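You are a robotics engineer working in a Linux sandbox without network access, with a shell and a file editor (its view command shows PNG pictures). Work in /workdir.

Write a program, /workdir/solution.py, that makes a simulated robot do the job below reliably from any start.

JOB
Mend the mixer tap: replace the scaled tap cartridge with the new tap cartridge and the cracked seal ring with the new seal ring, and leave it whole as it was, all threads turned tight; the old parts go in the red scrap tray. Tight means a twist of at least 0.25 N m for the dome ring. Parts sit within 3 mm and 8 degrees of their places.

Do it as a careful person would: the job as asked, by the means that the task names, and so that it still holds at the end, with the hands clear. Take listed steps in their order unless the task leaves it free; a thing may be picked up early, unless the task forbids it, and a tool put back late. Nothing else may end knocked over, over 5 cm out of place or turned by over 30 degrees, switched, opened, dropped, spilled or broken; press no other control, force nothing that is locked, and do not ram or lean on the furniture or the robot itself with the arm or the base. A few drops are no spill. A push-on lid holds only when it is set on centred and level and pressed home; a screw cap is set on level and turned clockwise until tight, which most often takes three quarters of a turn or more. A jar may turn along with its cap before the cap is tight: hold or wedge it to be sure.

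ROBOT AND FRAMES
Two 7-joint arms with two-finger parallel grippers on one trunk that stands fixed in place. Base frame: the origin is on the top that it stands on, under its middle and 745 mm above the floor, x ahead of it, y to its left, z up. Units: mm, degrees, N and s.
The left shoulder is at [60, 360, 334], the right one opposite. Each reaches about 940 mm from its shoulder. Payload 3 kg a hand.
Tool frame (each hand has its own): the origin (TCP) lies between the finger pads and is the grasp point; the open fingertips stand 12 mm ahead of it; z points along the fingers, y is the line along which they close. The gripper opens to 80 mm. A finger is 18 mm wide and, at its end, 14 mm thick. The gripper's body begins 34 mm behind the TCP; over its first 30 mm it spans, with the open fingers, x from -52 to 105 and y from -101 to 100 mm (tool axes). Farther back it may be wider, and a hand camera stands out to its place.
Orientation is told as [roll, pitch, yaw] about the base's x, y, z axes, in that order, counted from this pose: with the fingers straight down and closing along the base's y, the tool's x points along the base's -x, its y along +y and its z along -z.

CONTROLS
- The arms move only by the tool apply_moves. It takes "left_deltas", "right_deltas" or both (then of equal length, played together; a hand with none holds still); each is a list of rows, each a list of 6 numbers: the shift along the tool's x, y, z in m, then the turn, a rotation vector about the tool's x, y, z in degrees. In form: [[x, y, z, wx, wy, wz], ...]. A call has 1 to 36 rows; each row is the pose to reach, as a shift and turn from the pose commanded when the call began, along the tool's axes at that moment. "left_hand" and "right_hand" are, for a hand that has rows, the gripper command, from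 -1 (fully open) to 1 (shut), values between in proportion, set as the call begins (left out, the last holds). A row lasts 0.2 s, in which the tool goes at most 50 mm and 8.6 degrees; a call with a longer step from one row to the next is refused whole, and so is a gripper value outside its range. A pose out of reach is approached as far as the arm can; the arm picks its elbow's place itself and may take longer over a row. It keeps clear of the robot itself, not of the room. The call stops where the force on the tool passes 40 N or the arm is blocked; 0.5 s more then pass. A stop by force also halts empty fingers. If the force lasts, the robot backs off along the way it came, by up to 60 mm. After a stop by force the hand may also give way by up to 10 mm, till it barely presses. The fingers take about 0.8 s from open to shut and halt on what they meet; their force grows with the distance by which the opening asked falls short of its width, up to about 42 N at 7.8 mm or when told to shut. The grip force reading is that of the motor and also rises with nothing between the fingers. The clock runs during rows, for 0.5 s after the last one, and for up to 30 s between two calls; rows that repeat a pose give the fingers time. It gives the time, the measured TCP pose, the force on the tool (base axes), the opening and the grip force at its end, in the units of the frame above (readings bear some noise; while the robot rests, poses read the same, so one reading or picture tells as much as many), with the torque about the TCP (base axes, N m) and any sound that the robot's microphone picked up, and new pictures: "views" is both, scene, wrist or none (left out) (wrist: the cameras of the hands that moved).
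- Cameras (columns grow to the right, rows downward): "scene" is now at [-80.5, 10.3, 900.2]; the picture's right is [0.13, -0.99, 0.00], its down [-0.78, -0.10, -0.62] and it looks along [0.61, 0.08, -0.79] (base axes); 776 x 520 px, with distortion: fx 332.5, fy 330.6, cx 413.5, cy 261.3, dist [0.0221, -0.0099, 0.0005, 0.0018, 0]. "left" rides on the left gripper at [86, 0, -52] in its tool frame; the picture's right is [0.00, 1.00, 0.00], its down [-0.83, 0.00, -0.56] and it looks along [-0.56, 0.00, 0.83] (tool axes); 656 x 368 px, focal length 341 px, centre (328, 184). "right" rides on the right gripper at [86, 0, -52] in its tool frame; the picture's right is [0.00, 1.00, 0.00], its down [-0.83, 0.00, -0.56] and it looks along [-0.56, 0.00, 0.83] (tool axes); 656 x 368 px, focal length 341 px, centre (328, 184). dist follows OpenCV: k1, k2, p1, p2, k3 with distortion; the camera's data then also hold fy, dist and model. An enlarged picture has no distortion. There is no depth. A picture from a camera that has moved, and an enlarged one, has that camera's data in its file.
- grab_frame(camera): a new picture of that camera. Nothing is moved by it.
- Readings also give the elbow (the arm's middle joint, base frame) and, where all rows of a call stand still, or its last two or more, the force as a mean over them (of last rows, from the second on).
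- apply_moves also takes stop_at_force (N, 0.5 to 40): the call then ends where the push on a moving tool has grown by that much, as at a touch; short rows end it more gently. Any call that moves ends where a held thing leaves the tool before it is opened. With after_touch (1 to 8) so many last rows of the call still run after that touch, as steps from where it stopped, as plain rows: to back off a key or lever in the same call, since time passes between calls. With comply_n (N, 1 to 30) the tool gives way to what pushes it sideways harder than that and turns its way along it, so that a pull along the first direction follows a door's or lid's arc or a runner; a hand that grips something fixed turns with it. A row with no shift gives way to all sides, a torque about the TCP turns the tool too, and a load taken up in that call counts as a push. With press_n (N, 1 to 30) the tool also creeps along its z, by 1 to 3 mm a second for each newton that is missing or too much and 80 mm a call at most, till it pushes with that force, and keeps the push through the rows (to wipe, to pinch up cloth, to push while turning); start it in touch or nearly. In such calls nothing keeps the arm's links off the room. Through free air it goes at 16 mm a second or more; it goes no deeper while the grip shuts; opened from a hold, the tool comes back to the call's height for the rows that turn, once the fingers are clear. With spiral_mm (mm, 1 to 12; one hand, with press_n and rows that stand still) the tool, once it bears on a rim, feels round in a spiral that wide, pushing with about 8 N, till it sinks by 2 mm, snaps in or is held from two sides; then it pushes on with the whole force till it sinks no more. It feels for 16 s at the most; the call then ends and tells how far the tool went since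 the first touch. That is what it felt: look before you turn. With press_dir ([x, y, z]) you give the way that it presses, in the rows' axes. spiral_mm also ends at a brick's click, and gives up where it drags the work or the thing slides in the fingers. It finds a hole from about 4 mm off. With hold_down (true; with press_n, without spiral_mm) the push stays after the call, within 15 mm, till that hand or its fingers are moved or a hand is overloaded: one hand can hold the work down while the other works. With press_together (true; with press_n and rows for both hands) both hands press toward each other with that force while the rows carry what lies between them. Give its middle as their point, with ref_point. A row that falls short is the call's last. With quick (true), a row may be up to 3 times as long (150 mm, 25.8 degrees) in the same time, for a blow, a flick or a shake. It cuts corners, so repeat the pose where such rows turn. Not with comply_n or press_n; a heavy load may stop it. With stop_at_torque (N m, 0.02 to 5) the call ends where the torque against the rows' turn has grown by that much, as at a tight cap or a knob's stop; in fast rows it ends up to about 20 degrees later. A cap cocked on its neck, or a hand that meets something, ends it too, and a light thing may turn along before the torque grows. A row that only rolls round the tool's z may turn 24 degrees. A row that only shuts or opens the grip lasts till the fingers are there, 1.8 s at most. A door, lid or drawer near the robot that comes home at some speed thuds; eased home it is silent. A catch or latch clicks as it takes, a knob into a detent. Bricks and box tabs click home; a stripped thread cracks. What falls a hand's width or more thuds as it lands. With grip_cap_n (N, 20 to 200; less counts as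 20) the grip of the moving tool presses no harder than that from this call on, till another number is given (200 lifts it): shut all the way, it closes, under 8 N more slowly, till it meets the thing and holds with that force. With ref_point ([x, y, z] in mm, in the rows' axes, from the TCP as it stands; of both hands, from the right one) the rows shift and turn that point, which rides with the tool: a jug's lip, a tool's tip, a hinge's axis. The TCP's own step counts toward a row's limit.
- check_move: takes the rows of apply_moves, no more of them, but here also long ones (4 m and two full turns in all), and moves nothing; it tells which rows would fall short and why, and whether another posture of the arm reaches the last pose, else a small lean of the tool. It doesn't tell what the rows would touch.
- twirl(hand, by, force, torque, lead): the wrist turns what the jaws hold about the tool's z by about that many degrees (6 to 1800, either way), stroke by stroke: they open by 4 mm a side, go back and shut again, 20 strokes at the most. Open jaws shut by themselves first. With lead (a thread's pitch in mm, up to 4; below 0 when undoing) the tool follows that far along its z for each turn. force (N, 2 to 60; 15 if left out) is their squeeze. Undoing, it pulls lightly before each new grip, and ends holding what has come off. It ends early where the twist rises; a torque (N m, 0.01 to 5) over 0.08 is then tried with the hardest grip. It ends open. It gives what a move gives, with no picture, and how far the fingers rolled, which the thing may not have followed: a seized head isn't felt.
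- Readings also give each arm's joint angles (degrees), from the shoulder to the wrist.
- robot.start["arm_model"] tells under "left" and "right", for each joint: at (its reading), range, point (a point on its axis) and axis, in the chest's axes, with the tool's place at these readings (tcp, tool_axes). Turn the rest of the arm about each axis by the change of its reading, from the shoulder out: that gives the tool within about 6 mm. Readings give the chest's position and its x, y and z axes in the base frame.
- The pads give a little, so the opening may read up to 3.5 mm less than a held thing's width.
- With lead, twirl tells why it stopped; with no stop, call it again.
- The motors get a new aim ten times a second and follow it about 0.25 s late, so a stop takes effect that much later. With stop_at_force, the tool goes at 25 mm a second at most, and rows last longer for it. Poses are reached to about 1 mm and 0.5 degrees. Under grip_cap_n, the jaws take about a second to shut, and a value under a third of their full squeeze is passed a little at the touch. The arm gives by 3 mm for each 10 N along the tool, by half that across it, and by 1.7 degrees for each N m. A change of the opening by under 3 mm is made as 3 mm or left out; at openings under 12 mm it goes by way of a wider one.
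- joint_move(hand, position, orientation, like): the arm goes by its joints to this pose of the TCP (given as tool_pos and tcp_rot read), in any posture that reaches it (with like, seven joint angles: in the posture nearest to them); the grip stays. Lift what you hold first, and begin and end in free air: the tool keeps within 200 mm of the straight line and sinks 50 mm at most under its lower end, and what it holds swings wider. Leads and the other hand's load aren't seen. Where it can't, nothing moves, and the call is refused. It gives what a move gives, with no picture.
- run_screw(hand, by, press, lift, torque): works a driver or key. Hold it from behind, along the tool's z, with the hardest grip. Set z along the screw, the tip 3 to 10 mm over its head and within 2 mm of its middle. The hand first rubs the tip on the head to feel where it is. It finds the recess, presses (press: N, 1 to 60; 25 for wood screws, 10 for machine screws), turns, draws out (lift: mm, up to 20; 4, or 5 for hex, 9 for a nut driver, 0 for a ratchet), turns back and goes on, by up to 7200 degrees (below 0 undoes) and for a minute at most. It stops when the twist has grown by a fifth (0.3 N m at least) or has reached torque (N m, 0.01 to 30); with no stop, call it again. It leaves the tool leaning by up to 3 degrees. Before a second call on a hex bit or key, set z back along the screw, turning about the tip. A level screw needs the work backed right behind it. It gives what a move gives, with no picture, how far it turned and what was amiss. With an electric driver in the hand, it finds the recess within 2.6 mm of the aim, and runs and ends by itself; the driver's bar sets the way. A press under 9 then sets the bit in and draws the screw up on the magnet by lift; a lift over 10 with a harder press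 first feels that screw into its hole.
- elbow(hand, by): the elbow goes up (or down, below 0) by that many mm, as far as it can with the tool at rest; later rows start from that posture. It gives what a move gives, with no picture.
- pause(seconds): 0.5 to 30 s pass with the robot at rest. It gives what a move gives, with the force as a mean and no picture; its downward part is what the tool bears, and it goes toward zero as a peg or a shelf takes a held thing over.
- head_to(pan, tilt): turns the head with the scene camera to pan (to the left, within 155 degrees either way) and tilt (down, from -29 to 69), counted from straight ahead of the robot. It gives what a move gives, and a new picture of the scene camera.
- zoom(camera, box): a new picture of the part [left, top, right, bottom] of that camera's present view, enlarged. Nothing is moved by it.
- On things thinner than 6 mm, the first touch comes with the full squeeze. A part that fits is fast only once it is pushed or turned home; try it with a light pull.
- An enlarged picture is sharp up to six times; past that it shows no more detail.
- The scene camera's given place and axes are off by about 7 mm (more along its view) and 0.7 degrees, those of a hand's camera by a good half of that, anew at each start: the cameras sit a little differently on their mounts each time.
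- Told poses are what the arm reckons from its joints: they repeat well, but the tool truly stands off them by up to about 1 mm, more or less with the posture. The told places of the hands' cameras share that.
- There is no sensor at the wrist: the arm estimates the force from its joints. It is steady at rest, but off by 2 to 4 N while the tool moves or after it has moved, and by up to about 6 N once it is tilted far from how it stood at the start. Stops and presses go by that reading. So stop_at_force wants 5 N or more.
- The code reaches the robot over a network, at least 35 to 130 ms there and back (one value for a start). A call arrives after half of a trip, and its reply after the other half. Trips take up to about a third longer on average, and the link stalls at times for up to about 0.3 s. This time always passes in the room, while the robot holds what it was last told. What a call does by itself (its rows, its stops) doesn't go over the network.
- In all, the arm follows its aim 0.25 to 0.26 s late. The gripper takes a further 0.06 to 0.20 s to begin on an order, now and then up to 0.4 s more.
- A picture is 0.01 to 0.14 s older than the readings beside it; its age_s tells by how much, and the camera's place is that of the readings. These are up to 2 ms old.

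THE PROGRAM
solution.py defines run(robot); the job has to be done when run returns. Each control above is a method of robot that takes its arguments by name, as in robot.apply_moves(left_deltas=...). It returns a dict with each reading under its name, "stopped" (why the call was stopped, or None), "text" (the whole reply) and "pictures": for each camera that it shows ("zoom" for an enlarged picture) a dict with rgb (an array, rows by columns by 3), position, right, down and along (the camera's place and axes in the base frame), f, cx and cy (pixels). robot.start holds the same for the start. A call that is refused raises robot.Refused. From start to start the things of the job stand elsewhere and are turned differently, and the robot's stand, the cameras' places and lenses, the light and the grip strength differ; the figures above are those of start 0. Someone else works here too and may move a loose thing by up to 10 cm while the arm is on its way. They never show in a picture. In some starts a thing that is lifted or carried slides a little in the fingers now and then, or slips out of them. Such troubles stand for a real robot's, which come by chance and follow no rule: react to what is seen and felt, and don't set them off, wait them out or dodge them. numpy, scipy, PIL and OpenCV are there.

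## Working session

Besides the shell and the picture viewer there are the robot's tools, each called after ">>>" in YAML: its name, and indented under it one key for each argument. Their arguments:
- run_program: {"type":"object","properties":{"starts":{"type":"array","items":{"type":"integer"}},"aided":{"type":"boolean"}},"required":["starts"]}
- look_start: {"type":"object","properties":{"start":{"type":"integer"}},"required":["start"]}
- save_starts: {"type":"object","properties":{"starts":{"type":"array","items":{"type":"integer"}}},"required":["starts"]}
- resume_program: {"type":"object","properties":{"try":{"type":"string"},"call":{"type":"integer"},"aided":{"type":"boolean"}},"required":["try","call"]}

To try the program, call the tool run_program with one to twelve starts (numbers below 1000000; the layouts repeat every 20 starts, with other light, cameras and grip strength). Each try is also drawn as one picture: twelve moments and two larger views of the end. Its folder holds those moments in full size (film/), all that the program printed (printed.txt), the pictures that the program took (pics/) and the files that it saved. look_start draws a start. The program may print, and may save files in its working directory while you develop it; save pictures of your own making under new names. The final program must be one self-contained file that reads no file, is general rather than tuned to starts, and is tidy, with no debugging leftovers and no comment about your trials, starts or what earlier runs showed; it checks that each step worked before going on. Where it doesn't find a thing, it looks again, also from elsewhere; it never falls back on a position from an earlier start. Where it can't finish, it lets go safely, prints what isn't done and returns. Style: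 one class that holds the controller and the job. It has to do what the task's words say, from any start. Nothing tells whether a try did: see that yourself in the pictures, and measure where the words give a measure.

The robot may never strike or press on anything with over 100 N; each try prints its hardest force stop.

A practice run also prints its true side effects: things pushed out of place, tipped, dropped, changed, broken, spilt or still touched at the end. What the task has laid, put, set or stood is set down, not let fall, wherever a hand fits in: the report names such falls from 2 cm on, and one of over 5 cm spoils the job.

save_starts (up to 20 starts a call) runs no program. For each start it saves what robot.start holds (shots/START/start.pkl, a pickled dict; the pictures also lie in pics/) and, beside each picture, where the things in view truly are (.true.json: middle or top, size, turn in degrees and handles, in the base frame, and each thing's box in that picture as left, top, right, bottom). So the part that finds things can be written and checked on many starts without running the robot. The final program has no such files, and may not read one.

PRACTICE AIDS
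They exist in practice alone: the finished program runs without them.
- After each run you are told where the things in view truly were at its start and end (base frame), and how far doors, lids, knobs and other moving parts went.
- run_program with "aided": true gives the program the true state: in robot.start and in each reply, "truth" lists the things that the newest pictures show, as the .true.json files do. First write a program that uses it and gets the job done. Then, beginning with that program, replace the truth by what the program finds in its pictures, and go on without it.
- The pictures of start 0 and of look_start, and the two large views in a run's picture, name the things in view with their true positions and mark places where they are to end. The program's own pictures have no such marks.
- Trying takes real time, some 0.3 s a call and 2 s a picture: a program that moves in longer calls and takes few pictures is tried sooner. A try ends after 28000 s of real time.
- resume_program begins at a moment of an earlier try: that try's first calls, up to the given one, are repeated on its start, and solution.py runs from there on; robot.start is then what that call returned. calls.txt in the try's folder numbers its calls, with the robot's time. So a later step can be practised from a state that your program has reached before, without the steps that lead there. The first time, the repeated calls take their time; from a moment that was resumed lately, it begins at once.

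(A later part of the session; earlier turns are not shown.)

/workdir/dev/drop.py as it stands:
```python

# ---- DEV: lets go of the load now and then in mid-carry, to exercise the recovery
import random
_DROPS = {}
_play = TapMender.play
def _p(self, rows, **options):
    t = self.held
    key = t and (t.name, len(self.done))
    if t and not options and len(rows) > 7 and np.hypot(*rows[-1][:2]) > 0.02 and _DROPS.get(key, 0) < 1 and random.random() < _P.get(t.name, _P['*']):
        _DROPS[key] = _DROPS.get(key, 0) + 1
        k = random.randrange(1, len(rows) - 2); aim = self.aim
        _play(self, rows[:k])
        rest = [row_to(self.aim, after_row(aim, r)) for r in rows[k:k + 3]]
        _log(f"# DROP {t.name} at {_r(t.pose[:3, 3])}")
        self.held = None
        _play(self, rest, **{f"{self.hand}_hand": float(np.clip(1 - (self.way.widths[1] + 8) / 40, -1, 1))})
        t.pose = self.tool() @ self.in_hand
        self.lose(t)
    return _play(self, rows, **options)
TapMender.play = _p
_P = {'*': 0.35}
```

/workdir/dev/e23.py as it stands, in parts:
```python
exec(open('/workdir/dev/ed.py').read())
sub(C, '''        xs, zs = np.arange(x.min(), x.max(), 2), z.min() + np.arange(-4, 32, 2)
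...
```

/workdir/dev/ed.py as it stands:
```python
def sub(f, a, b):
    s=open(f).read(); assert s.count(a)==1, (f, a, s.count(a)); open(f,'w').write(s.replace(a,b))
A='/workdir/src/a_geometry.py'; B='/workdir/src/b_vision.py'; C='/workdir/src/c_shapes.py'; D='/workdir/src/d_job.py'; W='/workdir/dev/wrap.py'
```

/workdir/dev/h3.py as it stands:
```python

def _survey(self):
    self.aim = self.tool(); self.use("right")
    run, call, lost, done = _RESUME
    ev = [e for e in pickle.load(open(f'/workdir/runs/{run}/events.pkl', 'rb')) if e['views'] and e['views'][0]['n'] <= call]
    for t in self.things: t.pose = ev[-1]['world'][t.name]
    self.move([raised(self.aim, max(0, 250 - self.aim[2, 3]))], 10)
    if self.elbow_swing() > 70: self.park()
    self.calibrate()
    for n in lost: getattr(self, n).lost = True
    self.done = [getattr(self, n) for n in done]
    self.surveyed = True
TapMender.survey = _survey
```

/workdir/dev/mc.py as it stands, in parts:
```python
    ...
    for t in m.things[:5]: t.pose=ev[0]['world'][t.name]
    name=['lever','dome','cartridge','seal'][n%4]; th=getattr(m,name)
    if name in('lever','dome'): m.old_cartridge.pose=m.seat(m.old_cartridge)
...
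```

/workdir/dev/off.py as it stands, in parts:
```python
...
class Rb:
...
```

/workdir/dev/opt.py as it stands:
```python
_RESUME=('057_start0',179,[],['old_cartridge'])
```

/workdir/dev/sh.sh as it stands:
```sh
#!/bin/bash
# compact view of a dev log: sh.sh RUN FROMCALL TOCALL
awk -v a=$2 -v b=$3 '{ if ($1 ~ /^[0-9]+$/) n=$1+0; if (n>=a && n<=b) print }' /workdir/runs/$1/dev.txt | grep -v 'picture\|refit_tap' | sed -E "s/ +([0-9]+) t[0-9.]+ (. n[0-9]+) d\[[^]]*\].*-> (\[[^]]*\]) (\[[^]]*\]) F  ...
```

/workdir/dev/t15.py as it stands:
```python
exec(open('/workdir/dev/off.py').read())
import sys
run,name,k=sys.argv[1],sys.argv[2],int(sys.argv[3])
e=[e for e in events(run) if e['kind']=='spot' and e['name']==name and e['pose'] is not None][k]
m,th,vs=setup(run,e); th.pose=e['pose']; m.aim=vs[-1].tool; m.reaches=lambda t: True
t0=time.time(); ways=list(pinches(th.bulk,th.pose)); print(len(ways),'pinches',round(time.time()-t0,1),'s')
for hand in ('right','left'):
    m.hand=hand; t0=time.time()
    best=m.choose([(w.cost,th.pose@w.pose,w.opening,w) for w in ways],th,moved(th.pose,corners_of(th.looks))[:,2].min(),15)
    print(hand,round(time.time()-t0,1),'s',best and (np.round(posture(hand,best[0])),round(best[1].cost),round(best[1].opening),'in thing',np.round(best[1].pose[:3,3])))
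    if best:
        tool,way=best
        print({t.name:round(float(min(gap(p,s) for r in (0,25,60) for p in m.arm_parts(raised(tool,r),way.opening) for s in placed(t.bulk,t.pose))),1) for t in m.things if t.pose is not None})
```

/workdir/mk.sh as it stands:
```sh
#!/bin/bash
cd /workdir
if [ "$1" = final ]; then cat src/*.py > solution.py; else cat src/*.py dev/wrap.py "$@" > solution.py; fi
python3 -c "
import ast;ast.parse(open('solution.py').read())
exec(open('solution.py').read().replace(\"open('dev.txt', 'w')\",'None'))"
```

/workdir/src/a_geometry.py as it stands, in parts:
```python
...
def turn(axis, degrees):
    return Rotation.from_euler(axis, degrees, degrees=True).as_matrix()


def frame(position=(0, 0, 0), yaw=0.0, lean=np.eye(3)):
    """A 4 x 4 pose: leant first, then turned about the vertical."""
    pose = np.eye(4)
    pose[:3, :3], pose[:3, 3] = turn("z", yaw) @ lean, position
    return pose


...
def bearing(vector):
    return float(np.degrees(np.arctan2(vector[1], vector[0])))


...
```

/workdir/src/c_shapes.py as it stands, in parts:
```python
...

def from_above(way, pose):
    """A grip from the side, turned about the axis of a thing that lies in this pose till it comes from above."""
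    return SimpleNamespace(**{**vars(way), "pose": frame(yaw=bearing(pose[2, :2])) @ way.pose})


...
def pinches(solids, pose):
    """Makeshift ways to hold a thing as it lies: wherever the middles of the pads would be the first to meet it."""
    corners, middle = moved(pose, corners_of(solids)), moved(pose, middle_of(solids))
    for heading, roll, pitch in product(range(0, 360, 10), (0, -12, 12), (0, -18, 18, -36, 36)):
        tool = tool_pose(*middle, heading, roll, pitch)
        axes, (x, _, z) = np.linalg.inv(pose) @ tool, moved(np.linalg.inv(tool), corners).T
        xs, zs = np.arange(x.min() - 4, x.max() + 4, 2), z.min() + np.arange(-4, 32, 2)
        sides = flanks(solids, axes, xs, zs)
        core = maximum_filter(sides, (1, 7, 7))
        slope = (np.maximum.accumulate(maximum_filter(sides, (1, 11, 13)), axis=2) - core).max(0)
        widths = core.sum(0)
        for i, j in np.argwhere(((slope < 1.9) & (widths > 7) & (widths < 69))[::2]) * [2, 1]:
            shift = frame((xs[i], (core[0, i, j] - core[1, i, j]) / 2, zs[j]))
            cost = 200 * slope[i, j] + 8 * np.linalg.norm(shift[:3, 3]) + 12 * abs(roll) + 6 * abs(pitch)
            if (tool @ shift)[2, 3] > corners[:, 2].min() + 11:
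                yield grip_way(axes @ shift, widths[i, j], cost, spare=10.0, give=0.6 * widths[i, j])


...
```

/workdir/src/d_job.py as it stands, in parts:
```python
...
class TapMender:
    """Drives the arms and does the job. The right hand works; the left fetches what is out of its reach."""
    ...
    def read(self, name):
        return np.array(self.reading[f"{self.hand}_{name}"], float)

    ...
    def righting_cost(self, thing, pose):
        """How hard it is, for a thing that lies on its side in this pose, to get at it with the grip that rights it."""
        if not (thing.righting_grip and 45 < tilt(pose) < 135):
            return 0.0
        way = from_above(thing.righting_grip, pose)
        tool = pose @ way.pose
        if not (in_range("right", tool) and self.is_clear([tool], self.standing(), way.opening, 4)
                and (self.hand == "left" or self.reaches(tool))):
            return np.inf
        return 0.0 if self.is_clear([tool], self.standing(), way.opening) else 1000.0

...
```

```bash
cd /workdir; cat > dev/e24.py <<'EOF'
exec(open('/workdir/dev/ed.py').read())
sub(C, "z.min() + np.arange(-4, 32, 2)", "z.min() + np.arange(-7, 30, 2)")
sub(C, "core = maximum_filter(sides, (1, 7, 7))", "core = maximum_filter(sides, (1, 7, 7), origin=(0, 0, -1))")
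EOF
python3 dev/e24.py; sed -i "s/name=\['lever','dome','cartridge','seal'\]\[n%4\]/name=(sys.argv[3:]*4 or ['lever','dome','cartridge','seal'])[n%4]/" dev/mc.py
(OMP_NUM_THREADS=1 timeout 500 python3 dev/t15.py 060_start49 'lever' -1 > /tmp/mc1.txt 2>&1; python3 dev/t15.py 060_start56 'new cartridge' -1 >> /tmp/mc1.txt 2>&1 &) ; OMP_NUM_THREADS=1 timeout 400 python3 dev/mc.py 2 160 seal; sleep 5; cat /tmp/mc1.txt
```

```text
060_start55 seal [ 39. -90.  12.] yaw -7 axis 0 tilt 0 from foot 238 204
056_start40 seal [-19. -73.  12.] yaw 17 axis 0 tilt 0 from foot 246 2
055_start31 seal [ 48. -76.  12.] yaw 62 axis 0 tilt 0 from foot 235 97
055_start33 seal [ 13. -73.  12.] yaw -26 axis 0 tilt 0 from foot 230 5
056_start39 seal [ -5. -68.  12.] yaw 118 axis 0 tilt 0 from foot 204 27
060_start57 seal [ 15. -45.  27.] yaw -152 axis 0 tilt 0 from foot 193 65
055_start27 seal [77.  6. 12.] yaw -70 axis 0 tilt 0 from foot 176 6
060_start56 seal [-12. -82.  12.] yaw -156 axis 0 tilt 0 from foot 231 41
055_start33 seal [  2. -66.  12.] yaw 31 axis 0 tilt 0 from foot 224 30
056_start33 seal [ 23. -89.  12.] yaw 55 axis 0 tilt 0 from foot 247 114
055_start32 seal [ 20. -73.  12.] yaw -16 axis 0 tilt 0 from foot 230 2
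060_start59 seal [-20. -82.  12.] yaw 96 axis 0 tilt 0 from foot 219 30
('seal', 'gutter') {'proper': 67, 'pinch': 13}
('seal', 'tap') {'none': 12, 'pinch': 32, 'proper': 35, 'left pinch': 1}
24827 pinches 0.8 s
right 14.3 s (array([211.,  48.,  24., 120.,   0.,   0.]), 159, 55, 'in thing', array([-8.,  4., 24.]))
{'table': 13.9, 'board': 1.9, 'tap': 31.0, 'scrap tray': 167.0, 'leaflet': 3.0, 'lever': 2.1, 'dome ring': 54.9, 'old cartridge': 207.4, 'new cartridge': 62.9, 'old seal ring': 259.9, 'new seal ring': 61.6}
left 22.7 s (array([ 210.,   44.,   23., -240.,  -12.,  -18.]), 562, 54, 'in thing', array([-9.,  7., 22.]))
{'table': 1.6, 'board': 3.7, 'tap': 31.8, 'scrap tray': 169.0, 'leaflet': 3.2, 'lever': 1.7, 'dome ring': 56.9, 'old cartridge': 209.4, 'new cartridge': 64.9, 'old seal ring': 261.9, 'new seal ring': 63.6}
28101 pinches 0.8 s
right 3.8 s (array([433., 112.,  38., 160.,  -0., -18.]), 165, 56, 'in thing', array([-3.,  6., 15.]))
{'table': 25.4, 'board': 11.2, 'tap': 8.2, 'scrap tray': 34.4, 'leaflet': 13.2, 'lever': 62.8, 'dome ring': 46.3, 'old cartridge': 66.9, 'new cartridge': 4.3, 'old seal ring': 118.5, 'new seal ring': 60.3}
left 3.0 s (array([ 433.,  112.,   38., -200.,    0.,  -18.]), 165, 56, 'in thing', array([-3.,  6., 15.]))
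{'table': 25.4, 'board': 11.2, 'tap': 8.2, 'scrap tray': 34.4, 'leaflet': 13.2, 'lever': 62.8, 'dome ring': 46.3, 'old cartridge': 66.9, 'new cartridge': 4.3, 'old seal ring': 118.5, 'new seal ring': 60.3}
```

```bash
cd /workdir; grep -n '^# refit lever' runs/060_start49/dev.txt | head -1; N=$(grep '^# refit lever' runs/060_start49/dev.txt | head -1 | sed -E 's/.*call ([0-9]+).*/\1/'); echo "_RESUME=('060_start49',$N,[],['old_seal','old_cartridge','cartridge','seal','dome'])" > dev/opt.py; cat dev/opt.py; ./mk.sh dev/h3.py dev/opt.py
```

```text
499:# refit lever (call 369 t609.2)
_RESUME=('060_start49',369,[],['old_seal','old_cartridge','cartridge','seal','dome'])
```

>>> resume_program:
  try: "060_start49"
  call: 369

```text
start 49: the program ran to its end; ended at 752 s after 77 calls; force stops 0; side effects: none; picture: runs/061_start49/film.png
truly, at the start (base frame, mm): tap cartridge middle [428.0, 219.0, 46.0], turned 116.0 degrees; seal ring middle [506.0, 237.0, 23.0], turned 45.0 degrees; dome ring middle [396.0, 57.0, 98.0], turned 45.0 degrees; tap lever middle [419.0, 34.0, 131.0], turned 45.0 degrees; red scrap tray top [568.0, 125.0, 16.0], turned 45.0 degrees
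truly, at the end (base frame, mm): seal ring middle [396.0, 56.0, 99.0], turned 16.0 degrees; dome ring middle [396.0, 57.0, 98.0], turned -118.0 degrees; tap lever middle [419.0, 34.0, 131.0], turned 45.0 degrees; scaled tap cartridge middle [541.0, 96.0, 50.0], turned 45.0 degrees; cracked seal ring middle [595.0, 153.0, 19.0], turned 151.0 degrees; red scrap tray top [568.0, 125.0, 16.0], turned 45.0 degrees; blue pyjama top middle [315.0, 618.0, 39.0], its own corners (two of the hem, then the upper outer ends) [[503.0, 601.0, 2.0], [298.0, 804.0, 2.0], [281.0, 682.0, 47.0], [375.0, 582.0, 47.0]], the middle of its top edge [385.0, 689.0, 47.0], 43% lying open
The tap is mended.
```

```bash
cd /workdir; grep -v '^    ' runs/061_start49/dev.txt | cut -c1-170; dev/sh.sh 061_start49 28 45; echo "_RESUME=('060_start56',185,['cartridge'],['old_seal','old_cartridge'])" > dev/opt.py; ./mk.sh dev/h3.py dev/opt.py
```

```text
  calibrate [1.7s] p [395.6, 56.7, 0.0] yaw 44.9 tilt 0.0 like 0.64 mount [2.4, 1.2, -7.3]
# refit lever (call 18 t635.8)
# fit_lever (call 18 t635.8)
  refit_tap [0.1s] p [395.8, 57.0, 0.0] yaw 45.5 tilt 0.0 like 0.54
  spot [0.1s] new cartridge: p [396.0, 56.6, 64.1] yaw 45.6 tilt 0.0 like [0.73, 0.74] tint 0.00
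  spot [0.1s] lever: p [205.9, 56.2, 0.2] yaw 145.2 tilt 0.0 like [0.73, 0.58]
# pick_up lever (call 26 t647.9)
  choose [0.0s] None
  choose [18.5s] ([210.1, 48.8, 23.9, 120.0, 0.0, 0.0], (149, 55))
  confirm [0.1s] lever p [206.3, 56.3, 0.2] yaw 145.2 tilt 0.0 like 0.62
# put_down (call 33 t678.0)
  choose [0.1s] ([262.6, -16.2, 36.0, 165.0, 0.0, 0.0], None)
  check_grip [0.3s] lever: True diff [-0.1, -0.2, 0.0] rot [-0.2, 0.2, 0.1] like 0.65 p [254.3, -13.4, 80.9] yaw -170.0 tilt 0.2
  spot [0.1s] lever: p [254.6, -13.4, 12.3] yaw -168.6 tilt 0.0 like [0.62, 0.62]
# pick_up lever (call 43 t693.6)
  choose [0.0s] ([254.6, -13.4, 26.8, 251.4, 0.0, 0.0], (0, 58))
  confirm [0.1s] lever p [254.7, -13.5, 12.3] yaw -168.9 tilt 0.0 like 0.62
# insert (call 52 t714.9)
  check_grip [0.3s] lever: True diff [0.1, 0.1, 0.1] rot [0.0, -0.1, -0.2] like 0.48 p [395.2, 57.0, 141.3] yaw 45.6 tilt 0.2
  refit_tap [0.1s] p [395.8, 56.9, 0.0] yaw 45.3 tilt 0.0 like 0.50
  spot [0.1s] lever: p [395.5, 57.0, 115.0] yaw 45.2 tilt 0.0 like [0.75, 0.72]
  spot [0.1s] scrap tray: p [567.9, 125.4, 11.9] yaw 45.0 tilt 0.0 like [0.8, 0.85]
  spot [0.1s] old cartridge: p [540.2, 97.0, 16.4] yaw 44.7 tilt 0.0 like [0.63, 0.68] tint -0.15
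  spot [0.1s] old seal ring: p [595.1, 153.8, 16.0] yaw 149.9 tilt 0.0 like [0.68, 0.66] tint -0.09
28 r n10 [209.9, 49.3, 61.5] [0.2, 0.0, 120.2] F[-0.5, -1.5, 1.0] w 54.9 J [11, 28, 50, 144, -52, 27, -13]   
  confirm [0.1s] lever p [206.3, 56.3, 0.2] yaw 145.2 tilt 0.0 like 0.62
30 r n8 [210.8, 48.8, 24.4] [-0.1, 0.2, 119.8] F[-0.5, -2.1, 2.2] w 54.9 J [17, 34, 42, 142, -63, 25, -6]   
31 r n1 [210.6, 48.7, 24.3] [-0.1, 0.2, 119.9] F[-0.7, -2.4, 1.7] w 43.8 J [17, 34, 42, 142, -63, 25, -6]   
32 r n7 [210.8, 48.6, 37.5] [-0.1, 0.2, 119.9] F[-0.7, -2.2, -1.6] w 43.8 J [15, 32, 45, 143, -60, 26, -8]   
33 r n2 [211.0, 48.6, 40.0] [-0.1, 0.2, 119.8] F[-0.6, -1.8, -1.5] w 43.8 J [14, 31, 46, 143, -59, 26, -8]   
# put_down (call 33 t678.0)
  choose [0.1s] ([262.6, -16.2, 36.0, 165.0, 0.0, 0.0], None)
34 r n11 [262.8, -16.0, 104.9] [-0.2, 0.0, 164.8] F[-1.0, -0.5, 0.2] w 43.8 J [-26, 25, 76, 153, -51, 31, -69]   
  check_grip [0.3s] lever: True diff [-0.1, -0.2, 0.0] rot [-0.2, 0.2, 0.1] like 0.65 p [254.3, -13.4, 80.9] yaw -170.0 tilt 0.2
36 r n13 [262.8, -16.3, 40.0] [-0.2, 0.0, 165.2] F[0.3, -1.2, 0.8] w 43.8 J [-6, 32, 52, 148, -68, 27, -58]   
37 r n5 [263.0, -16.3, 36.0] [-0.1, 0.0, 165.2] F[-0.5, -1.0, 5.3] w 43.8 J [-5, 33, 51, 148, -69, 27, -57]   
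38 r n1 [263.0, -16.3, 35.9] [-0.1, 0.0, 165.2] F[-0.1, -1.3, 2.1] w 55.6 J [-5, 33, 51, 148, -69, 27, -57]   
39 r n4 [254.2, -14.0, 98.9] [-0.3, -0.2, 165.7] F[2.1, -1.5, 0.3] w 55.6 J [-22, 24, 73, 153, -51, 29, -70]   
40 r n1 [254.3, -14.0, 98.8] [-0.3, -0.3, 165.7] F[2.0, -1.5, 0.2] w 79.8 J [-22, 24, 73, 153, -51, 29, -70]   
42 r n15 [255.0, -14.2, 99.8] [0.2, -0.1, 75.6] F[-0.2, -1.5, 0.3] w 79.8 J [-6, 10, 61, 156, -25, 21, 3]   
  spot [0.1s] lever: p [254.6, -13.4, 12.3] yaw -168.6 tilt 0.0 like [0.62, 0.62]
# pick_up lever (call 43 t693.6)
  choose [0.0s] ([254.6, -13.4, 26.8, 251.4, 0.0, 0.0], (0, 58))
44 r n1 [254.9, -14.2, 99.7] [0.2, -0.1, 75.8] F[-0.1, -1.6, 0.3] w 57.7 J [-6, 10, 61, 156, -25, 21, 3]   
45 r n24 [254.7, -13.8, 100.0] [0.0, 0.2, -123.3] F[0.1, -0.1, 1.6] w 57.7 J [-28, 37, 78, 151, -65, 40, -132]   
```

>>> resume_program:
  try: "060_start56"
  call: 185
  aided: true

```text
start 56: the program ran to its end; ended at 999 s after 390 calls; force stops 0; side effects: none; picture: runs/062_start56/film.png
truly, at the start (base frame, mm): tap cartridge middle [434.0, 101.0, 46.0], turned -142.0 degrees; seal ring middle [612.0, 202.0, 23.0], turned 45.0 degrees; dome ring middle [502.0, 21.0, 98.0], turned 45.0 degrees; tap lever middle [525.0, -2.0, 131.0], turned 45.0 degrees; red scrap tray top [674.0, 90.0, 16.0], turned 45.0 degrees; tap body middle [521.0, 2.0, 54.0], turned 45.0 degrees; mixer tap board middle [513.0, 11.0, 11.0], turned 45.0 degrees; mixer tap leaflet middle [287.0, 156.0, 133.0], turned 43.0 degrees; blue pyjama top middle [421.0, 582.0, 39.0], its own corners (two of the hem, then the upper outer ends) [[609.0, 566.0, 2.0], [404.0, 769.0, 2.0], [387.0, 647.0, 47.0], [481.0, 546.0, 47.0]], the middle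 of its top edge [491.0, 654.0, 47.0], 43% lying open; scrap tray middle [674.0, 90.0, 25.0], turned 45.0 degrees
truly, at the end (base frame, mm): dome ring middle [501.0, 21.0, 98.0], turned 159.0 degrees; tap lever middle [524.0, -2.0, 131.0], turned 45.0 degrees; scaled tap cartridge middle [647.0, 61.0, 50.0], turned 45.0 degrees; cracked seal ring middle [702.0, 118.0, 19.0], turned 153.0 degrees; red scrap tray top [674.0, 90.0, 16.0], turned 45.0 degrees; blue pyjama top middle [421.0, 582.0, 39.0], its own corners (two of the hem, then the upper outer ends) [[609.0, 566.0, 2.0], [404.0, 769.0, 2.0], [387.0, 647.0, 47.0], [481.0, 546.0, 47.0]], the middle of its top edge [491.0, 654.0, 47.0], 43% lying open
Trouble in fitting the new cartridge: the new cartridge slipped out of the fingers
The tap is mended.
```

```bash
cd /workdir; grep -v '^    ' runs/062_start56/dev.txt | grep -v refit_tap | cut -c1-190 | sed -n '1,/refit new seal/p'
```

```text
  calibrate [1.2s] p [501.4, 21.7, 0.0] yaw 45.1 tilt 0.0 | err [0.3, 0.9, -0.0] true yaw 45.0 tilt 0 like 0.64 mount [-2.0, 1.1, 2.1]
# recover new cartridge (call 19 t374.3)
  spot [6.8s] new cartridge: None like 
  spot [10.6s] new cartridge: p [439.3, 100.6, 29.1] yaw -144.9 tilt 78.4 | err [-0.3, 0.1, 0.5] true yaw -144.0 tilt 78 like [0.67, 0.67, 0.69, 0.71] tint 0.09
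  spot [1.0s] new cartridge: p [439.1, 101.1, 28.3] yaw -141.8 tilt 77.7 | err [-0.8, 0.3, 0.1] true yaw -144.0 tilt 78 like [0.59, 0.65, 0.65] tint 0.09
# refit new cartridge (call 39 t421.9)
# fit_cartridge (call 39 t421.9)
  spot [0.9s] new cartridge: p [439.0, 101.0, 28.5] yaw -141.9 tilt 78.1 | err [-0.9, 0.3, 0.1] true yaw -144.0 tilt 78 like [0.61, 0.54, 0.56] tint 0.09
# pick_up new cartridge (call 49 t438.5)
  choose [0.0s] None
  choose [3.4s] ([432.4, 112.1, 38.3, 160.0, 0.0, -18.0], (166, 56))
  confirm [0.0s] new cartridge p [439.2, 101.0, 28.5] yaw -142.0 tilt 78.1 | err [-0.6, 0.3, 0.1] true yaw -144.0 tilt 78 like 0.62
# put_down (call 62 t459.0)
  choose [1.7s] ([320.3, -90.3, 38.8, 210.0, -0.0, -17.9], None)
  check_grip [0.2s] new cartridge: True diff [-1.0, -0.1, 0.5] rot [0.1, -0.7, 0.4] like 0.39 p [332.0, -92.8, 95.2] yaw -92.3 tilt 77.6 | err [-1.5, 0.3, -0.0] true yaw -94.0 tilt 78
  spot [9.4s] new cartridge: p [330.6, -97.4, 29.6] yaw -84.6 tilt 89.5 | err [-0.3, 0.0, 0.6] true yaw -85.0 tilt 90 like [0.56, 0.72, 0.66] tint 0.09
# pick_up new cartridge (call 91 t482.9)
  choose [0.0s] None
  choose [0.0s] ([313.8, -99.7, 30.1, 40.0, -0.0, 0.0], (9, 56))
  confirm [0.0s] new cartridge p [330.7, -97.6, 29.6] yaw -84.4 tilt 89.5 | err [-0.2, -0.3, 0.6] true yaw -85.0 tilt 90 like 0.54
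# put_down (call 98 t504.6)
  choose [1.6s] ([488.8, -134.6, 30.6, 150.0, 0.1, -0.1], None)
  !! put_down: the new cartridge slipped out of the fingers
  !! fit_cartridge: the new cartridge slipped out of the fingers
  !! refit: the new cartridge slipped out of the fingers
# free_hand (call 108 t508.4)
# recover lever (call 112 t518.5)
  spot [11.8s] lever: p [402.7, -90.3, 12.2] yaw 15.9 tilt 0.0 | err [0.7, 0.3, 0.2] true yaw 15.0 tilt 0 like [0.51, 0.59]
# recover dome ring (call 117 t527.8)
  spot [0.1s] dome ring: p [339.1, -28.0, 11.7] yaw -135.0 tilt 0.0 | err [0.1, 0.0, -0.3] true yaw 106.0 tilt 0 like [0.57, 0.72]
# recover new cartridge (call 121 t545.3)
  spot [7.0s] new cartridge: p [499.9, 17.6, 93.1] yaw 47.8 tilt 23.9 | err [275.8, 309.3, 108.2] true yaw -113.0 tilt 90 like [0.03, 0.42, 0.0] tint -0.13
  spot [4.4s] new cartridge: None like 
  spot [11.0s] new cartridge: p [263.4, -298.1, 14.1] yaw -116.7 tilt 82.3 | err [-1.2, 1.6, 1.3] true yaw -113.0 tilt 90 like [0.62, 0.0, 0.0, 0.48] tint 0.08
  spot [5.4s] new cartridge: p [263.3, -294.9, 16.4] yaw -111.5 tilt 91.4 | err [-3.7, -0.6, -1.7] true yaw -113.0 tilt 90 like [0.53, 0.0, 0.0] tint 0.08
# refit new cartridge (call 145 t607.5)
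# fit_cartridge (call 145 t607.5)
  spot [4.6s] new cartridge: p [263.1, -295.2, 16.7] yaw -112.5 tilt 91.3 | err [-3.9, -0.9, -1.1] true yaw -113.0 tilt 90 like [0.51, 0.0, 0.0] tint 0.07
# pick_up new cartridge (call 155 t629.5)
  choose [0.0s] None
  choose [0.1s] ([247.7, -289.3, 16.6, 10.0, 0.0, 36.0], (222, 55))
  confirm [0.0s] new cartridge p [263.1, -295.2, 16.7] yaw -112.5 tilt 91.3 | err [-4.0, -0.9, -1.1] true yaw -113.0 tilt 90 like 0.02
# put_down (call 163 t646.2)
  choose [1.3s] ([338.9, -113.0, 30.3, 150.0, -0.1, 35.9], None)
  check_grip [0.2s] new cartridge: True diff [-2.7, -0.0, -2.5] rot [0.5, 2.7, -0.5] like 0.54 p [328.3, -96.6, 105.3] yaw 30.1 tilt 89.4 | err [-0.1, 0.3, 0.7] true yaw 30.0 tilt 90
  spot [1.0s] new cartridge: p [331.1, -98.8, 29.5] yaw 29.5 tilt 89.8 | err [-0.3, 0.0, 0.6] true yaw 29.0 tilt 90 like [0.55, 0.7, 0.63] tint 0.09
# pick_up new cartridge (call 177 t671.0)
  choose [0.0s] ([353.6, -139.0, 29.7, 119.3, -0.0, -19.8], (0, 37))
  confirm [0.0s] new cartridge p [331.2, -99.0, 29.5] yaw 29.6 tilt 89.8 | err [-0.2, -0.2, 0.6] true yaw 29.0 tilt 90 like 0.71
# put_down (call 185 t685.2)
  choose [0.2s] ([344.7, -109.6, 60.4, 210.0, 0.0, 58.0], None)
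  check_grip [0.2s] new cartridge: True diff [-0.2, -0.0, -0.0] rot [-0.0, 0.3, -0.4] like 0.36 p [335.3, -114.0, 60.3] yaw 164.6 tilt 11.7 | err [-0.5, 0.1, -0.6] true yaw 157.0 tilt 13
  spot [1.1s] new cartridge: p [335.7, -114.6, 11.9] yaw 157.1 tilt 0.0 | err [-0.7, -0.2, -0.1] true yaw 157.0 tilt 0 like [0.76, 0.79, 0.81] tint 0.08
# pick_up new cartridge (call 204 t707.8)
  choose [0.0s] ([335.7, -114.6, 75.4, 157.1, 0.0, 0.0], (0, 21))
  confirm [0.0s] new cartridge p [335.6, -114.4, 11.9] yaw 157.1 tilt 0.0 | err [-0.8, -0.0, -0.1] true yaw 157.0 tilt 0 like 0.75
# insert (call 213 t727.2)
  check_grip [0.2s] new cartridge: True diff [0.3, 0.1, -0.0] rot [0.2, -0.3, 0.0] like 0.78 p [501.5, 21.2, 106.6] yaw 45.2 tilt 0.6 | err [0.2, 0.0, -0.4] true yaw 45.0 tilt 0
  spot [0.1s] new cartridge: p [500.6, 21.6, 64.0] yaw 45.6 tilt 0.0 | err [-0.3, 0.6, -0.0] true yaw 45.0 tilt 0 like [0.7, 0.68] tint -0.03
# refit new seal ring (call 224 t742.0)
```

```bash
cd /workdir; cat > dev/e25.py <<'EOF'
exec(open('/workdir/dev/ed.py').read())
sub(D, '''        """How hard it is, for a thing that lies on its side in this pose, to get at it with the grip that rights it."""
''', '''        """How hard it is to get at a thing with the grip that rights it, once it has settled from this pose."""
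''')
sub(D, '''        way = from_above(thing.righting_grip, pose)
        tool = pose @ way.pose
''', '''        way = thing.righting_grip
        tool = frame(pose[:3, 3], bearing(-pose[:3, 2]), turn("y", -90)) @ way.pose
''')
sub(C, '''def from_above(way, pose):
    """A grip from the side, turned about the axis of a thing that lies in this pose till it comes from above."""
''', '''def from_above(way, pose):
    """A grip from the side of x, turned about the axis of a thing that lies in this pose till it comes from above."""
''')
EOF
python3 dev/e25.py; cat > /tmp/t.py <<'EOF'
exec(open('/workdir/dev/off.py').read())
m=TapMender(Rb()); w=m.cartridge.righting_grip
pose=frame((300,10,29),37,turn('x',-90))@frame(yaw=111)
print(np.round(pose@from_above(w,pose).pose-frame(pose[:3,3],bearing(-pose[:3,2]),turn('y',-90))@w.pose,4).max())
EOF
cd dev && python3 /tmp/t.py; cd ..; ./mk.sh dev/drop.py
```

```text
Traceback (most recent call last):
  File "/tmp/t.py", line 1, in <module>
    exec(open('/workdir/dev/off.py').read())
    ~~~~^^^^^^^^^^^^^^^^^^^^^^^^^^^^^^^^^^^^
  File "<string>", line 3, in <module>
  File "<string>", line 2, in <module>
ModuleNotFoundError: No module named 'data'
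```

```bash
cd /workdir; cp /tmp/t.py dev/t17.py; python3 dev/t17.py; tail -22 solution.py
```

```text
0.0
    pickle.dump(_EV, open('events.pkl', 'wb'))

# ---- DEV: lets go of the load now and then in mid-carry, to exercise the recovery
import random
_DROPS = {}
_play = TapMender.play
def _p(self, rows, **options):
    t = self.held
    key = t and (t.name, len(self.done))
    if t and not options and len(rows) > 7 and np.hypot(*rows[-1][:2]) > 0.02 and _DROPS.get(key, 0) < 1 and random.random() < _P.get(t.name, _P['*']):
        _DROPS[key] = _DROPS.get(key, 0) + 1
        k = random.randrange(1, len(rows) - 2); aim = self.aim
        _play(self, rows[:k])
        rest = [row_to(self.aim, after_row(aim, r)) for r in rows[k:k + 3]]
        _log(f"# DROP {t.name} at {_r(t.pose[:3, 3])}")
        self.held = None
        _play(self, rest, **{f"{self.hand}_hand": float(np.clip(1 - (self.way.widths[1] + 8) / 40, -1, 1))})
        t.pose = self.tool() @ self.in_hand
        self.lose(t)
    return _play(self, rows, **options)
TapMender.play = _p
_P = {'*': 0.35}
```

>>> run_program:
  starts: [8,9,10,11,13,14,16,17]
  aided: true

```text
start 8: the program ran to its end; ended at 555 s after 351 calls; force stops 0; side effects: none; picture: runs/063_start8/film.png
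truly, at the start (base frame, mm): tap cartridge middle [454.0, 134.0, 46.0], turned -77.0 degrees; seal ring middle [541.0, 202.0, 23.0], turned 45.0 degrees; dome ring middle [431.0, 21.0, 98.0], turned 45.0 degrees; tap lever middle [454.0, -2.0, 131.0], turned 45.0 degrees; red scrap tray top [580.0, 51.0, 16.0], turned 142.0 degrees; scrap tray middle [580.0, 51.0, 25.0], turned 142.0 degrees; tap body middle [450.0, 2.0, 54.0], turned 45.0 degrees; mixer tap leaflet middle [216.0, 206.0, 133.0], turned 31.0 degrees; mixer tap board middle [442.0, 11.0, 11.0], turned 45.0 degrees
truly, at the end (base frame, mm): tap cartridge middle [433.0, 21.0, 98.0], turned 45.0 degrees; seal ring middle [432.0, 21.0, 99.0], turned 61.0 degrees; dome ring middle [432.0, 22.0, 98.0], turned 157.0 degrees; tap lever middle [455.0, -1.0, 131.0], turned 45.0 degrees; scaled tap cartridge middle [551.0, 74.0, 50.0], turned 52.0 degrees; cracked seal ring middle [610.0, 27.0, 19.0], turned 37.0 degrees; red scrap tray top [580.0, 51.0, 16.0], turned 142.0 degrees; blue pyjama top middle [350.0, 582.0, 39.0], its own corners (two of the hem, then the upper outer ends) [[538.0, 566.0, 2.0], [334.0, 769.0, 2.0], [316.0, 647.0, 47.0], [410.0, 546.0, 47.0]], the middle of its top edge [420.0, 654.0, 47.0], 43% lying open
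Trouble in scrapping the old cartridge: the old cartridge slipped out of the fingers
The tap is mended.

start 9: the program ran to its end; ended at 1524 s after 420 calls; force stops 0; side effects: none; picture: runs/063_start9/film.png
truly, at the start (base frame, mm): tap cartridge middle [428.0, 219.0, 46.0], turned 117.0 degrees; seal ring middle [506.0, 237.0, 23.0], turned 45.0 degrees; dome ring middle [396.0, 57.0, 98.0], turned 45.0 degrees; tap lever middle [419.0, 34.0, 131.0], turned 45.0 degrees; red scrap tray top [568.0, 125.0, 16.0], turned 45.0 degrees; scrap tray middle [568.0, 125.0, 25.0], turned 45.0 degrees; blue pyjama top middle [315.0, 618.0, 39.0], its own corners (two of the hem, then the upper outer ends) [[503.0, 601.0, 2.0], [298.0, 804.0, 2.0], [281.0, 682.0, 47.0], [375.0, 582.0, 47.0]], the middle of its top edge [385.0, 689.0, 47.0], 43% lying open; tap body middle [415.0, 38.0, 54.0], turned 45.0 degrees; mixer tap board middle [407.0, 46.0, 11.0], turned 45.0 degrees
truly, at the end (base frame, mm): tap cartridge middle [428.0, 219.0, 46.0], turned 117.0 degrees; seal ring middle [506.0, 237.0, 23.0], turned 45.0 degrees; dome ring middle [396.0, 56.0, 98.0], turned 45.0 degrees; tap lever middle [277.0, -38.0, 30.0], turned -64.0 degrees; scaled tap cartridge middle [397.0, 55.0, 98.0], turned 45.0 degrees; red scrap tray top [568.0, 125.0, 16.0], turned 45.0 degrees; blue pyjama top middle [315.0, 618.0, 39.0], its own corners (two of the hem, then the upper outer ends) [[503.0, 601.0, 2.0], [298.0, 804.0, 2.0], [281.0, 682.0, 47.0], [375.0, 582.0, 47.0]], the middle of its top edge [385.0, 689.0, 47.0], 43% lying open
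Trouble in taking the lever off: the lever slipped out of the fingers
Trouble in finding the lever: the lever is not to be seen
Trouble in finding the lever: the lever is not to be seen
Trouble in finding the lever: the lever is not to be seen
Trouble in finding the lever: the lever is not to be seen
Trouble in finding the lever: the lever is not to be seen
Trouble in finding the lever: the lever is not to be seen
Not done: scrapping the old seal ring, scrapping the old cartridge, fitting the new cartridge, fitting the new seal ring, fitting the dome ring, fitting the lever, checking the scrap tray

start 10: the program ran to its end; ended at 683 s after 419 calls; force stops 0; side effects: none; picture: runs/063_start10/film.png
truly, at the start (base frame, mm): tap cartridge middle [529.0, 267.0, 46.0], turned -34.0 degrees; seal ring middle [541.0, 202.0, 23.0], turned 45.0 degrees; dome ring middle [431.0, 21.0, 98.0], turned 45.0 degrees; tap lever middle [454.0, -2.0, 131.0], turned 45.0 degrees; red scrap tray top [585.0, 115.0, 16.0], turned -125.0 degrees; tap body middle [450.0, 2.0, 54.0], turned 45.0 degrees; mixer tap board middle [442.0, 11.0, 11.0], turned 45.0 degrees; scrap tray middle [585.0, 115.0, 25.0], turned -125.0 degrees; blue pyjama top middle [350.0, 582.0, 39.0], its own corners (two of the hem, then the upper outer ends) [[538.0, 566.0, 2.0], [334.0, 769.0, 2.0], [316.0, 647.0, 47.0], [410.0, 546.0, 47.0]], the middle of its top edge [420.0, 654.0, 47.0], 43% lying open
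truly, at the end (base frame, mm): tap cartridge middle [431.0, 21.0, 98.0], turned 44.0 degrees; seal ring middle [430.0, 22.0, 99.0], turned 60.0 degrees; dome ring middle [430.0, 22.0, 98.0], turned 170.0 degrees; tap lever middle [452.0, -2.0, 131.0], turned 43.0 degrees; scaled tap cartridge middle [564.0, 82.0, 50.0], turned 40.0 degrees; cracked seal ring middle [607.0, 148.0, 19.0], turned 145.0 degrees; red scrap tray top [585.0, 115.0, 16.0], turned -125.0 degrees; blue pyjama top middle [350.0, 582.0, 39.0], its own corners (two of the hem, then the upper outer ends) [[538.0, 566.0, 2.0], [334.0, 769.0, 2.0], [316.0, 647.0, 47.0], [410.0, 546.0, 47.0]], the middle of its top edge [420.0, 654.0, 47.0], 43% lying open
Trouble in scrapping the old cartridge: the old cartridge slipped out of the fingers
Trouble in fitting the new cartridge: the new cartridge slipped out of the fingers
Trouble in fitting the lever: the lever slipped out of the fingers
The tap is mended.

start 11: the program ran to its end; ended at 884 s after 508 calls; force stops 0; side effects: none; picture: runs/063_start11/film.png
truly, at the start (base frame, mm): tap cartridge middle [638.0, 252.0, 16.0], turned 136.0 degrees; seal ring middle [541.0, 202.0, 23.0], turned 45.0 degrees; dome ring middle [431.0, 21.0, 98.0], turned 45.0 degrees; tap lever middle [454.0, -2.0, 131.0], turned 45.0 degrees; red scrap tray top [603.0, 90.0, 16.0], turned 45.0 degrees; tap body middle [450.0, 2.0, 54.0], turned 45.0 degrees; scrap tray middle [603.0, 90.0, 25.0], turned 45.0 degrees; mixer tap board middle [442.0, 11.0, 11.0], turned 45.0 degrees
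truly, at the end (base frame, mm): tap cartridge middle [433.0, 20.0, 98.0], turned 45.0 degrees; seal ring middle [433.0, 21.0, 99.0], turned 30.0 degrees; dome ring middle [431.0, 21.0, 98.0], turned -178.0 degrees; tap lever middle [454.0, -2.0, 131.0], turned 44.0 degrees; scaled tap cartridge middle [578.0, 62.0, 50.0], turned 45.0 degrees; cracked seal ring middle [631.0, 117.0, 19.0], turned 134.0 degrees; red scrap tray top [604.0, 90.0, 16.0], turned 45.0 degrees; blue pyjama top middle [350.0, 582.0, 39.0], its own corners (two of the hem, then the upper outer ends) [[538.0, 566.0, 2.0], [334.0, 769.0, 2.0], [316.0, 647.0, 47.0], [410.0, 546.0, 47.0]], the middle of its top edge [420.0, 654.0, 47.0], 43% lying open
Trouble in taking the dome ring off: the dome ring slipped out of the fingers
Trouble in scrapping the old cartridge: the old cartridge slipped out of the fingers
Trouble in fitting the new cartridge: the new cartridge slipped out of the fingers
Trouble in fitting the lever: the lever has moved
Trouble in fitting the lever: the lever slipped out of the fingers
The tap is mended.

start 13: the program ran to its end; ended at 616 s after 380 calls; force stops 0; side effects: none; picture: runs/063_start13/film.png
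truly, at the start (base frame, mm): tap cartridge middle [422.0, 104.0, 46.0], turned -122.0 degrees; seal ring middle [506.0, 166.0, 23.0], turned 45.0 degrees; dome ring middle [396.0, -14.0, 98.0], turned 45.0 degrees; tap lever middle [419.0, -37.0, 131.0], turned 45.0 degrees; red scrap tray top [557.0, 55.0, 16.0], turned -154.0 degrees; scrap tray middle [557.0, 55.0, 25.0], turned -154.0 degrees; tap body middle [415.0, -33.0, 54.0], turned 45.0 degrees; mixer tap leaflet middle [217.0, 170.0, 133.0], turned 45.0 degrees; mixer tap board middle [407.0, -25.0, 11.0], turned 45.0 degrees; blue pyjama top middle [315.0, 547.0, 39.0], its own corners (two of the hem, then the upper outer ends) [[503.0, 531.0, 2.0], [298.0, 734.0, 2.0], [281.0, 611.0, 47.0], [375.0, 511.0, 47.0]], the middle of its top edge [385.0, 619.0, 47.0], 43% lying open
truly, at the end (base frame, mm): tap cartridge middle [397.0, -16.0, 98.0], turned 45.0 degrees; seal ring middle [396.0, -15.0, 99.0], turned 61.0 degrees; dome ring middle [396.0, -15.0, 98.0], turned -68.0 degrees; tap lever middle [418.0, -38.0, 131.0], turned 44.0 degrees; scaled tap cartridge middle [524.0, 36.0, 50.0], turned 40.0 degrees; cracked seal ring middle [593.0, 72.0, 19.0], turned 92.0 degrees; red scrap tray top [557.0, 55.0, 16.0], turned -154.0 degrees; blue pyjama top middle [315.0, 547.0, 39.0], its own corners (two of the hem, then the upper outer ends) [[503.0, 531.0, 2.0], [298.0, 734.0, 2.0], [281.0, 611.0, 47.0], [375.0, 511.0, 47.0]], the middle of its top edge [385.0, 619.0, 47.0], 43% lying open
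Trouble in taking the lever off: the lever slipped out of the fingers
Trouble in taking the dome ring off: the dome ring slipped out of the fingers
Trouble in fitting the lever: the lever slipped out of the fingers
The tap is mended.

start 14: the program ran to its end; ended at 704 s after 417 calls; force stops 0; side effects: none; picture: runs/063_start14/film.png
truly, at the start (base frame, mm): tap cartridge middle [472.0, 255.0, 46.0], turned 122.0 degrees; seal ring middle [541.0, 272.0, 23.0], turned 45.0 degrees; dome ring middle [431.0, 92.0, 98.0], turned 45.0 degrees; tap lever middle [454.0, 69.0, 131.0], turned 45.0 degrees; red scrap tray top [603.0, 161.0, 16.0], turned 45.0 degrees; tap body middle [450.0, 73.0, 54.0], turned 45.0 degrees; blue pyjama top middle [350.0, 653.0, 39.0], its own corners (two of the hem, then the upper outer ends) [[538.0, 637.0, 2.0], [334.0, 840.0, 2.0], [316.0, 718.0, 47.0], [410.0, 617.0, 47.0]], the middle of its top edge [420.0, 725.0, 47.0], 43% lying open; mixer tap leaflet middle [259.0, 243.0, 133.0], turned 44.0 degrees; mixer tap board middle [442.0, 81.0, 11.0], turned 45.0 degrees; scrap tray middle [603.0, 161.0, 25.0], turned 45.0 degrees
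truly, at the end (base frame, mm): tap cartridge middle [433.0, 91.0, 98.0], turned 45.0 degrees; seal ring middle [432.0, 92.0, 99.0], turned 15.0 degrees; dome ring middle [432.0, 92.0, 98.0], turned 153.0 degrees; tap lever middle [454.0, 68.0, 131.0], turned 43.0 degrees; scaled tap cartridge middle [576.0, 132.0, 50.0], turned 45.0 degrees; cracked seal ring middle [631.0, 186.0, 19.0], turned 135.0 degrees; red scrap tray top [603.0, 161.0, 16.0], turned 45.0 degrees; blue pyjama top middle [350.0, 653.0, 39.0], its own corners (two of the hem, then the upper outer ends) [[538.0, 637.0, 2.0], [334.0, 840.0, 2.0], [316.0, 718.0, 47.0], [410.0, 617.0, 47.0]], the middle of its top edge [420.0, 725.0, 47.0], 43% lying open
Trouble in taking the lever off: the lever slipped out of the fingers
Trouble in fitting the new cartridge: the new cartridge slipped out of the fingers
Trouble in fitting the dome ring: the dome ring slipped out of the fingers
Trouble in fitting the lever: the lever slipped out of the fingers
The tap is mended.

start 16: the program ran to its end; ended at 747 s after 323 calls; force stops 0; side effects: mixer old cartridge was dropped, not set down; picture: runs/063_start16/film.png
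truly, at the start (base frame, mm): tap cartridge middle [434.0, 101.0, 46.0], turned -142.0 degrees; seal ring middle [612.0, 202.0, 23.0], turned 45.0 degrees; dome ring middle [502.0, 21.0, 98.0], turned 45.0 degrees; tap lever middle [525.0, -2.0, 131.0], turned 45.0 degrees; red scrap tray top [674.0, 90.0, 16.0], turned 45.0 degrees; tap body middle [521.0, 2.0, 54.0], turned 45.0 degrees; scrap tray middle [674.0, 90.0, 25.0], turned 45.0 degrees; mixer tap board middle [513.0, 11.0, 11.0], turned 45.0 degrees; mixer tap leaflet middle [287.0, 156.0, 133.0], turned 43.0 degrees; blue pyjama top middle [421.0, 582.0, 39.0], its own corners (two of the hem, then the upper outer ends) [[609.0, 566.0, 2.0], [404.0, 769.0, 2.0], [387.0, 647.0, 47.0], [481.0, 546.0, 47.0]], the middle of its top edge [491.0, 654.0, 47.0], 43% lying open
truly, at the end (base frame, mm): tap cartridge middle [434.0, 101.0, 46.0], turned -142.0 degrees; seal ring middle [612.0, 201.0, 23.0], turned 45.0 degrees; dome ring middle [339.0, -28.0, 24.0], turned 108.0 degrees; tap lever middle [428.0, -112.0, 28.0], turned 29.0 degrees; scaled tap cartridge middle [615.0, 75.0, 49.0], turned 76.0 degrees; cracked seal ring middle [613.0, 75.0, 49.0], turned 85.0 degrees; red scrap tray top [674.0, 90.0, 16.0], turned 45.0 degrees; blue pyjama top middle [421.0, 582.0, 39.0], its own corners (two of the hem, then the upper outer ends) [[609.0, 566.0, 2.0], [404.0, 769.0, 2.0], [387.0, 647.0, 47.0], [481.0, 546.0, 47.0]], the middle of its top edge [491.0, 654.0, 47.0], 43% lying open
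Trouble in taking the lever off: the lever slipped out of the fingers
Trouble in taking the dome ring off: the dome ring slipped out of the fingers
Trouble in scrapping the old cartridge: the old cartridge slipped out of the fingers
Trouble in finding the old cartridge: the old cartridge is not to be seen
Trouble in finding the old cartridge: the old cartridge is not to be seen
Trouble in finding the old cartridge: the old cartridge is not to be seen
Trouble in finding the old cartridge: the old cartridge is not to be seen
Trouble in finding the old cartridge: the old cartridge is not to be seen
Trouble in finding the old cartridge: the old cartridge is not to be seen
Not done: scrapping the old seal ring, scrapping the old cartridge, fitting the new cartridge, fitting the new seal ring, fitting the dome ring, fitting the lever, checking the scrap tray

start 17: the program ran to its end; ended at 888 s after 502 calls; force stops 0; side effects: none; picture: runs/063_start17/film.png
truly, at the start (base frame, mm): tap cartridge middle [429.0, 159.0, 46.0], turned -75.0 degrees; seal ring middle [541.0, 202.0, 23.0], turned 45.0 degrees; dome ring middle [431.0, 21.0, 98.0], turned 45.0 degrees; tap lever middle [454.0, -2.0, 131.0], turned 45.0 degrees; red scrap tray top [561.0, 68.0, 16.0], turned -48.0 degrees; tap body middle [450.0, 2.0, 54.0], turned 45.0 degrees; mixer tap leaflet middle [258.0, 199.0, 133.0], turned 41.0 degrees; scrap tray middle [561.0, 68.0, 25.0], turned -48.0 degrees; mixer tap board middle [442.0, 11.0, 11.0], turned 45.0 degrees
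truly, at the end (base frame, mm): tap cartridge middle [431.0, 20.0, 98.0], turned 45.0 degrees; seal ring middle [430.0, 21.0, 99.0], turned 89.0 degrees; dome ring middle [430.0, 21.0, 98.0], turned 153.0 degrees; tap lever middle [453.0, -2.0, 131.0], turned 45.0 degrees; scaled tap cartridge middle [537.0, 95.0, 50.0], turned 41.0 degrees; cracked seal ring middle [569.0, 62.0, 19.0], turned -137.0 degrees; red scrap tray top [561.0, 68.0, 16.0], turned -48.0 degrees; blue pyjama top middle [350.0, 582.0, 39.0], its own corners (two of the hem, then the upper outer ends) [[538.0, 566.0, 2.0], [334.0, 769.0, 2.0], [316.0, 647.0, 47.0], [410.0, 546.0, 47.0]], the middle of its top edge [420.0, 654.0, 47.0], 43% lying open
Trouble in scrapping the old seal ring: the old seal ring slipped out of the fingers
Trouble in scrapping the old seal ring: there is no room for the hand at the old seal ring
Trouble in scrapping the old seal ring: there is no room for the hand at the old seal ring
Trouble in scrapping the old seal ring: the old seal ring slipped out of the fingers
Trouble in fitting the new seal ring: the new seal ring slipped out of the fingers
Trouble in fitting the new seal ring: there is no room for the hand at the new seal ring
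The tap is mended.
```

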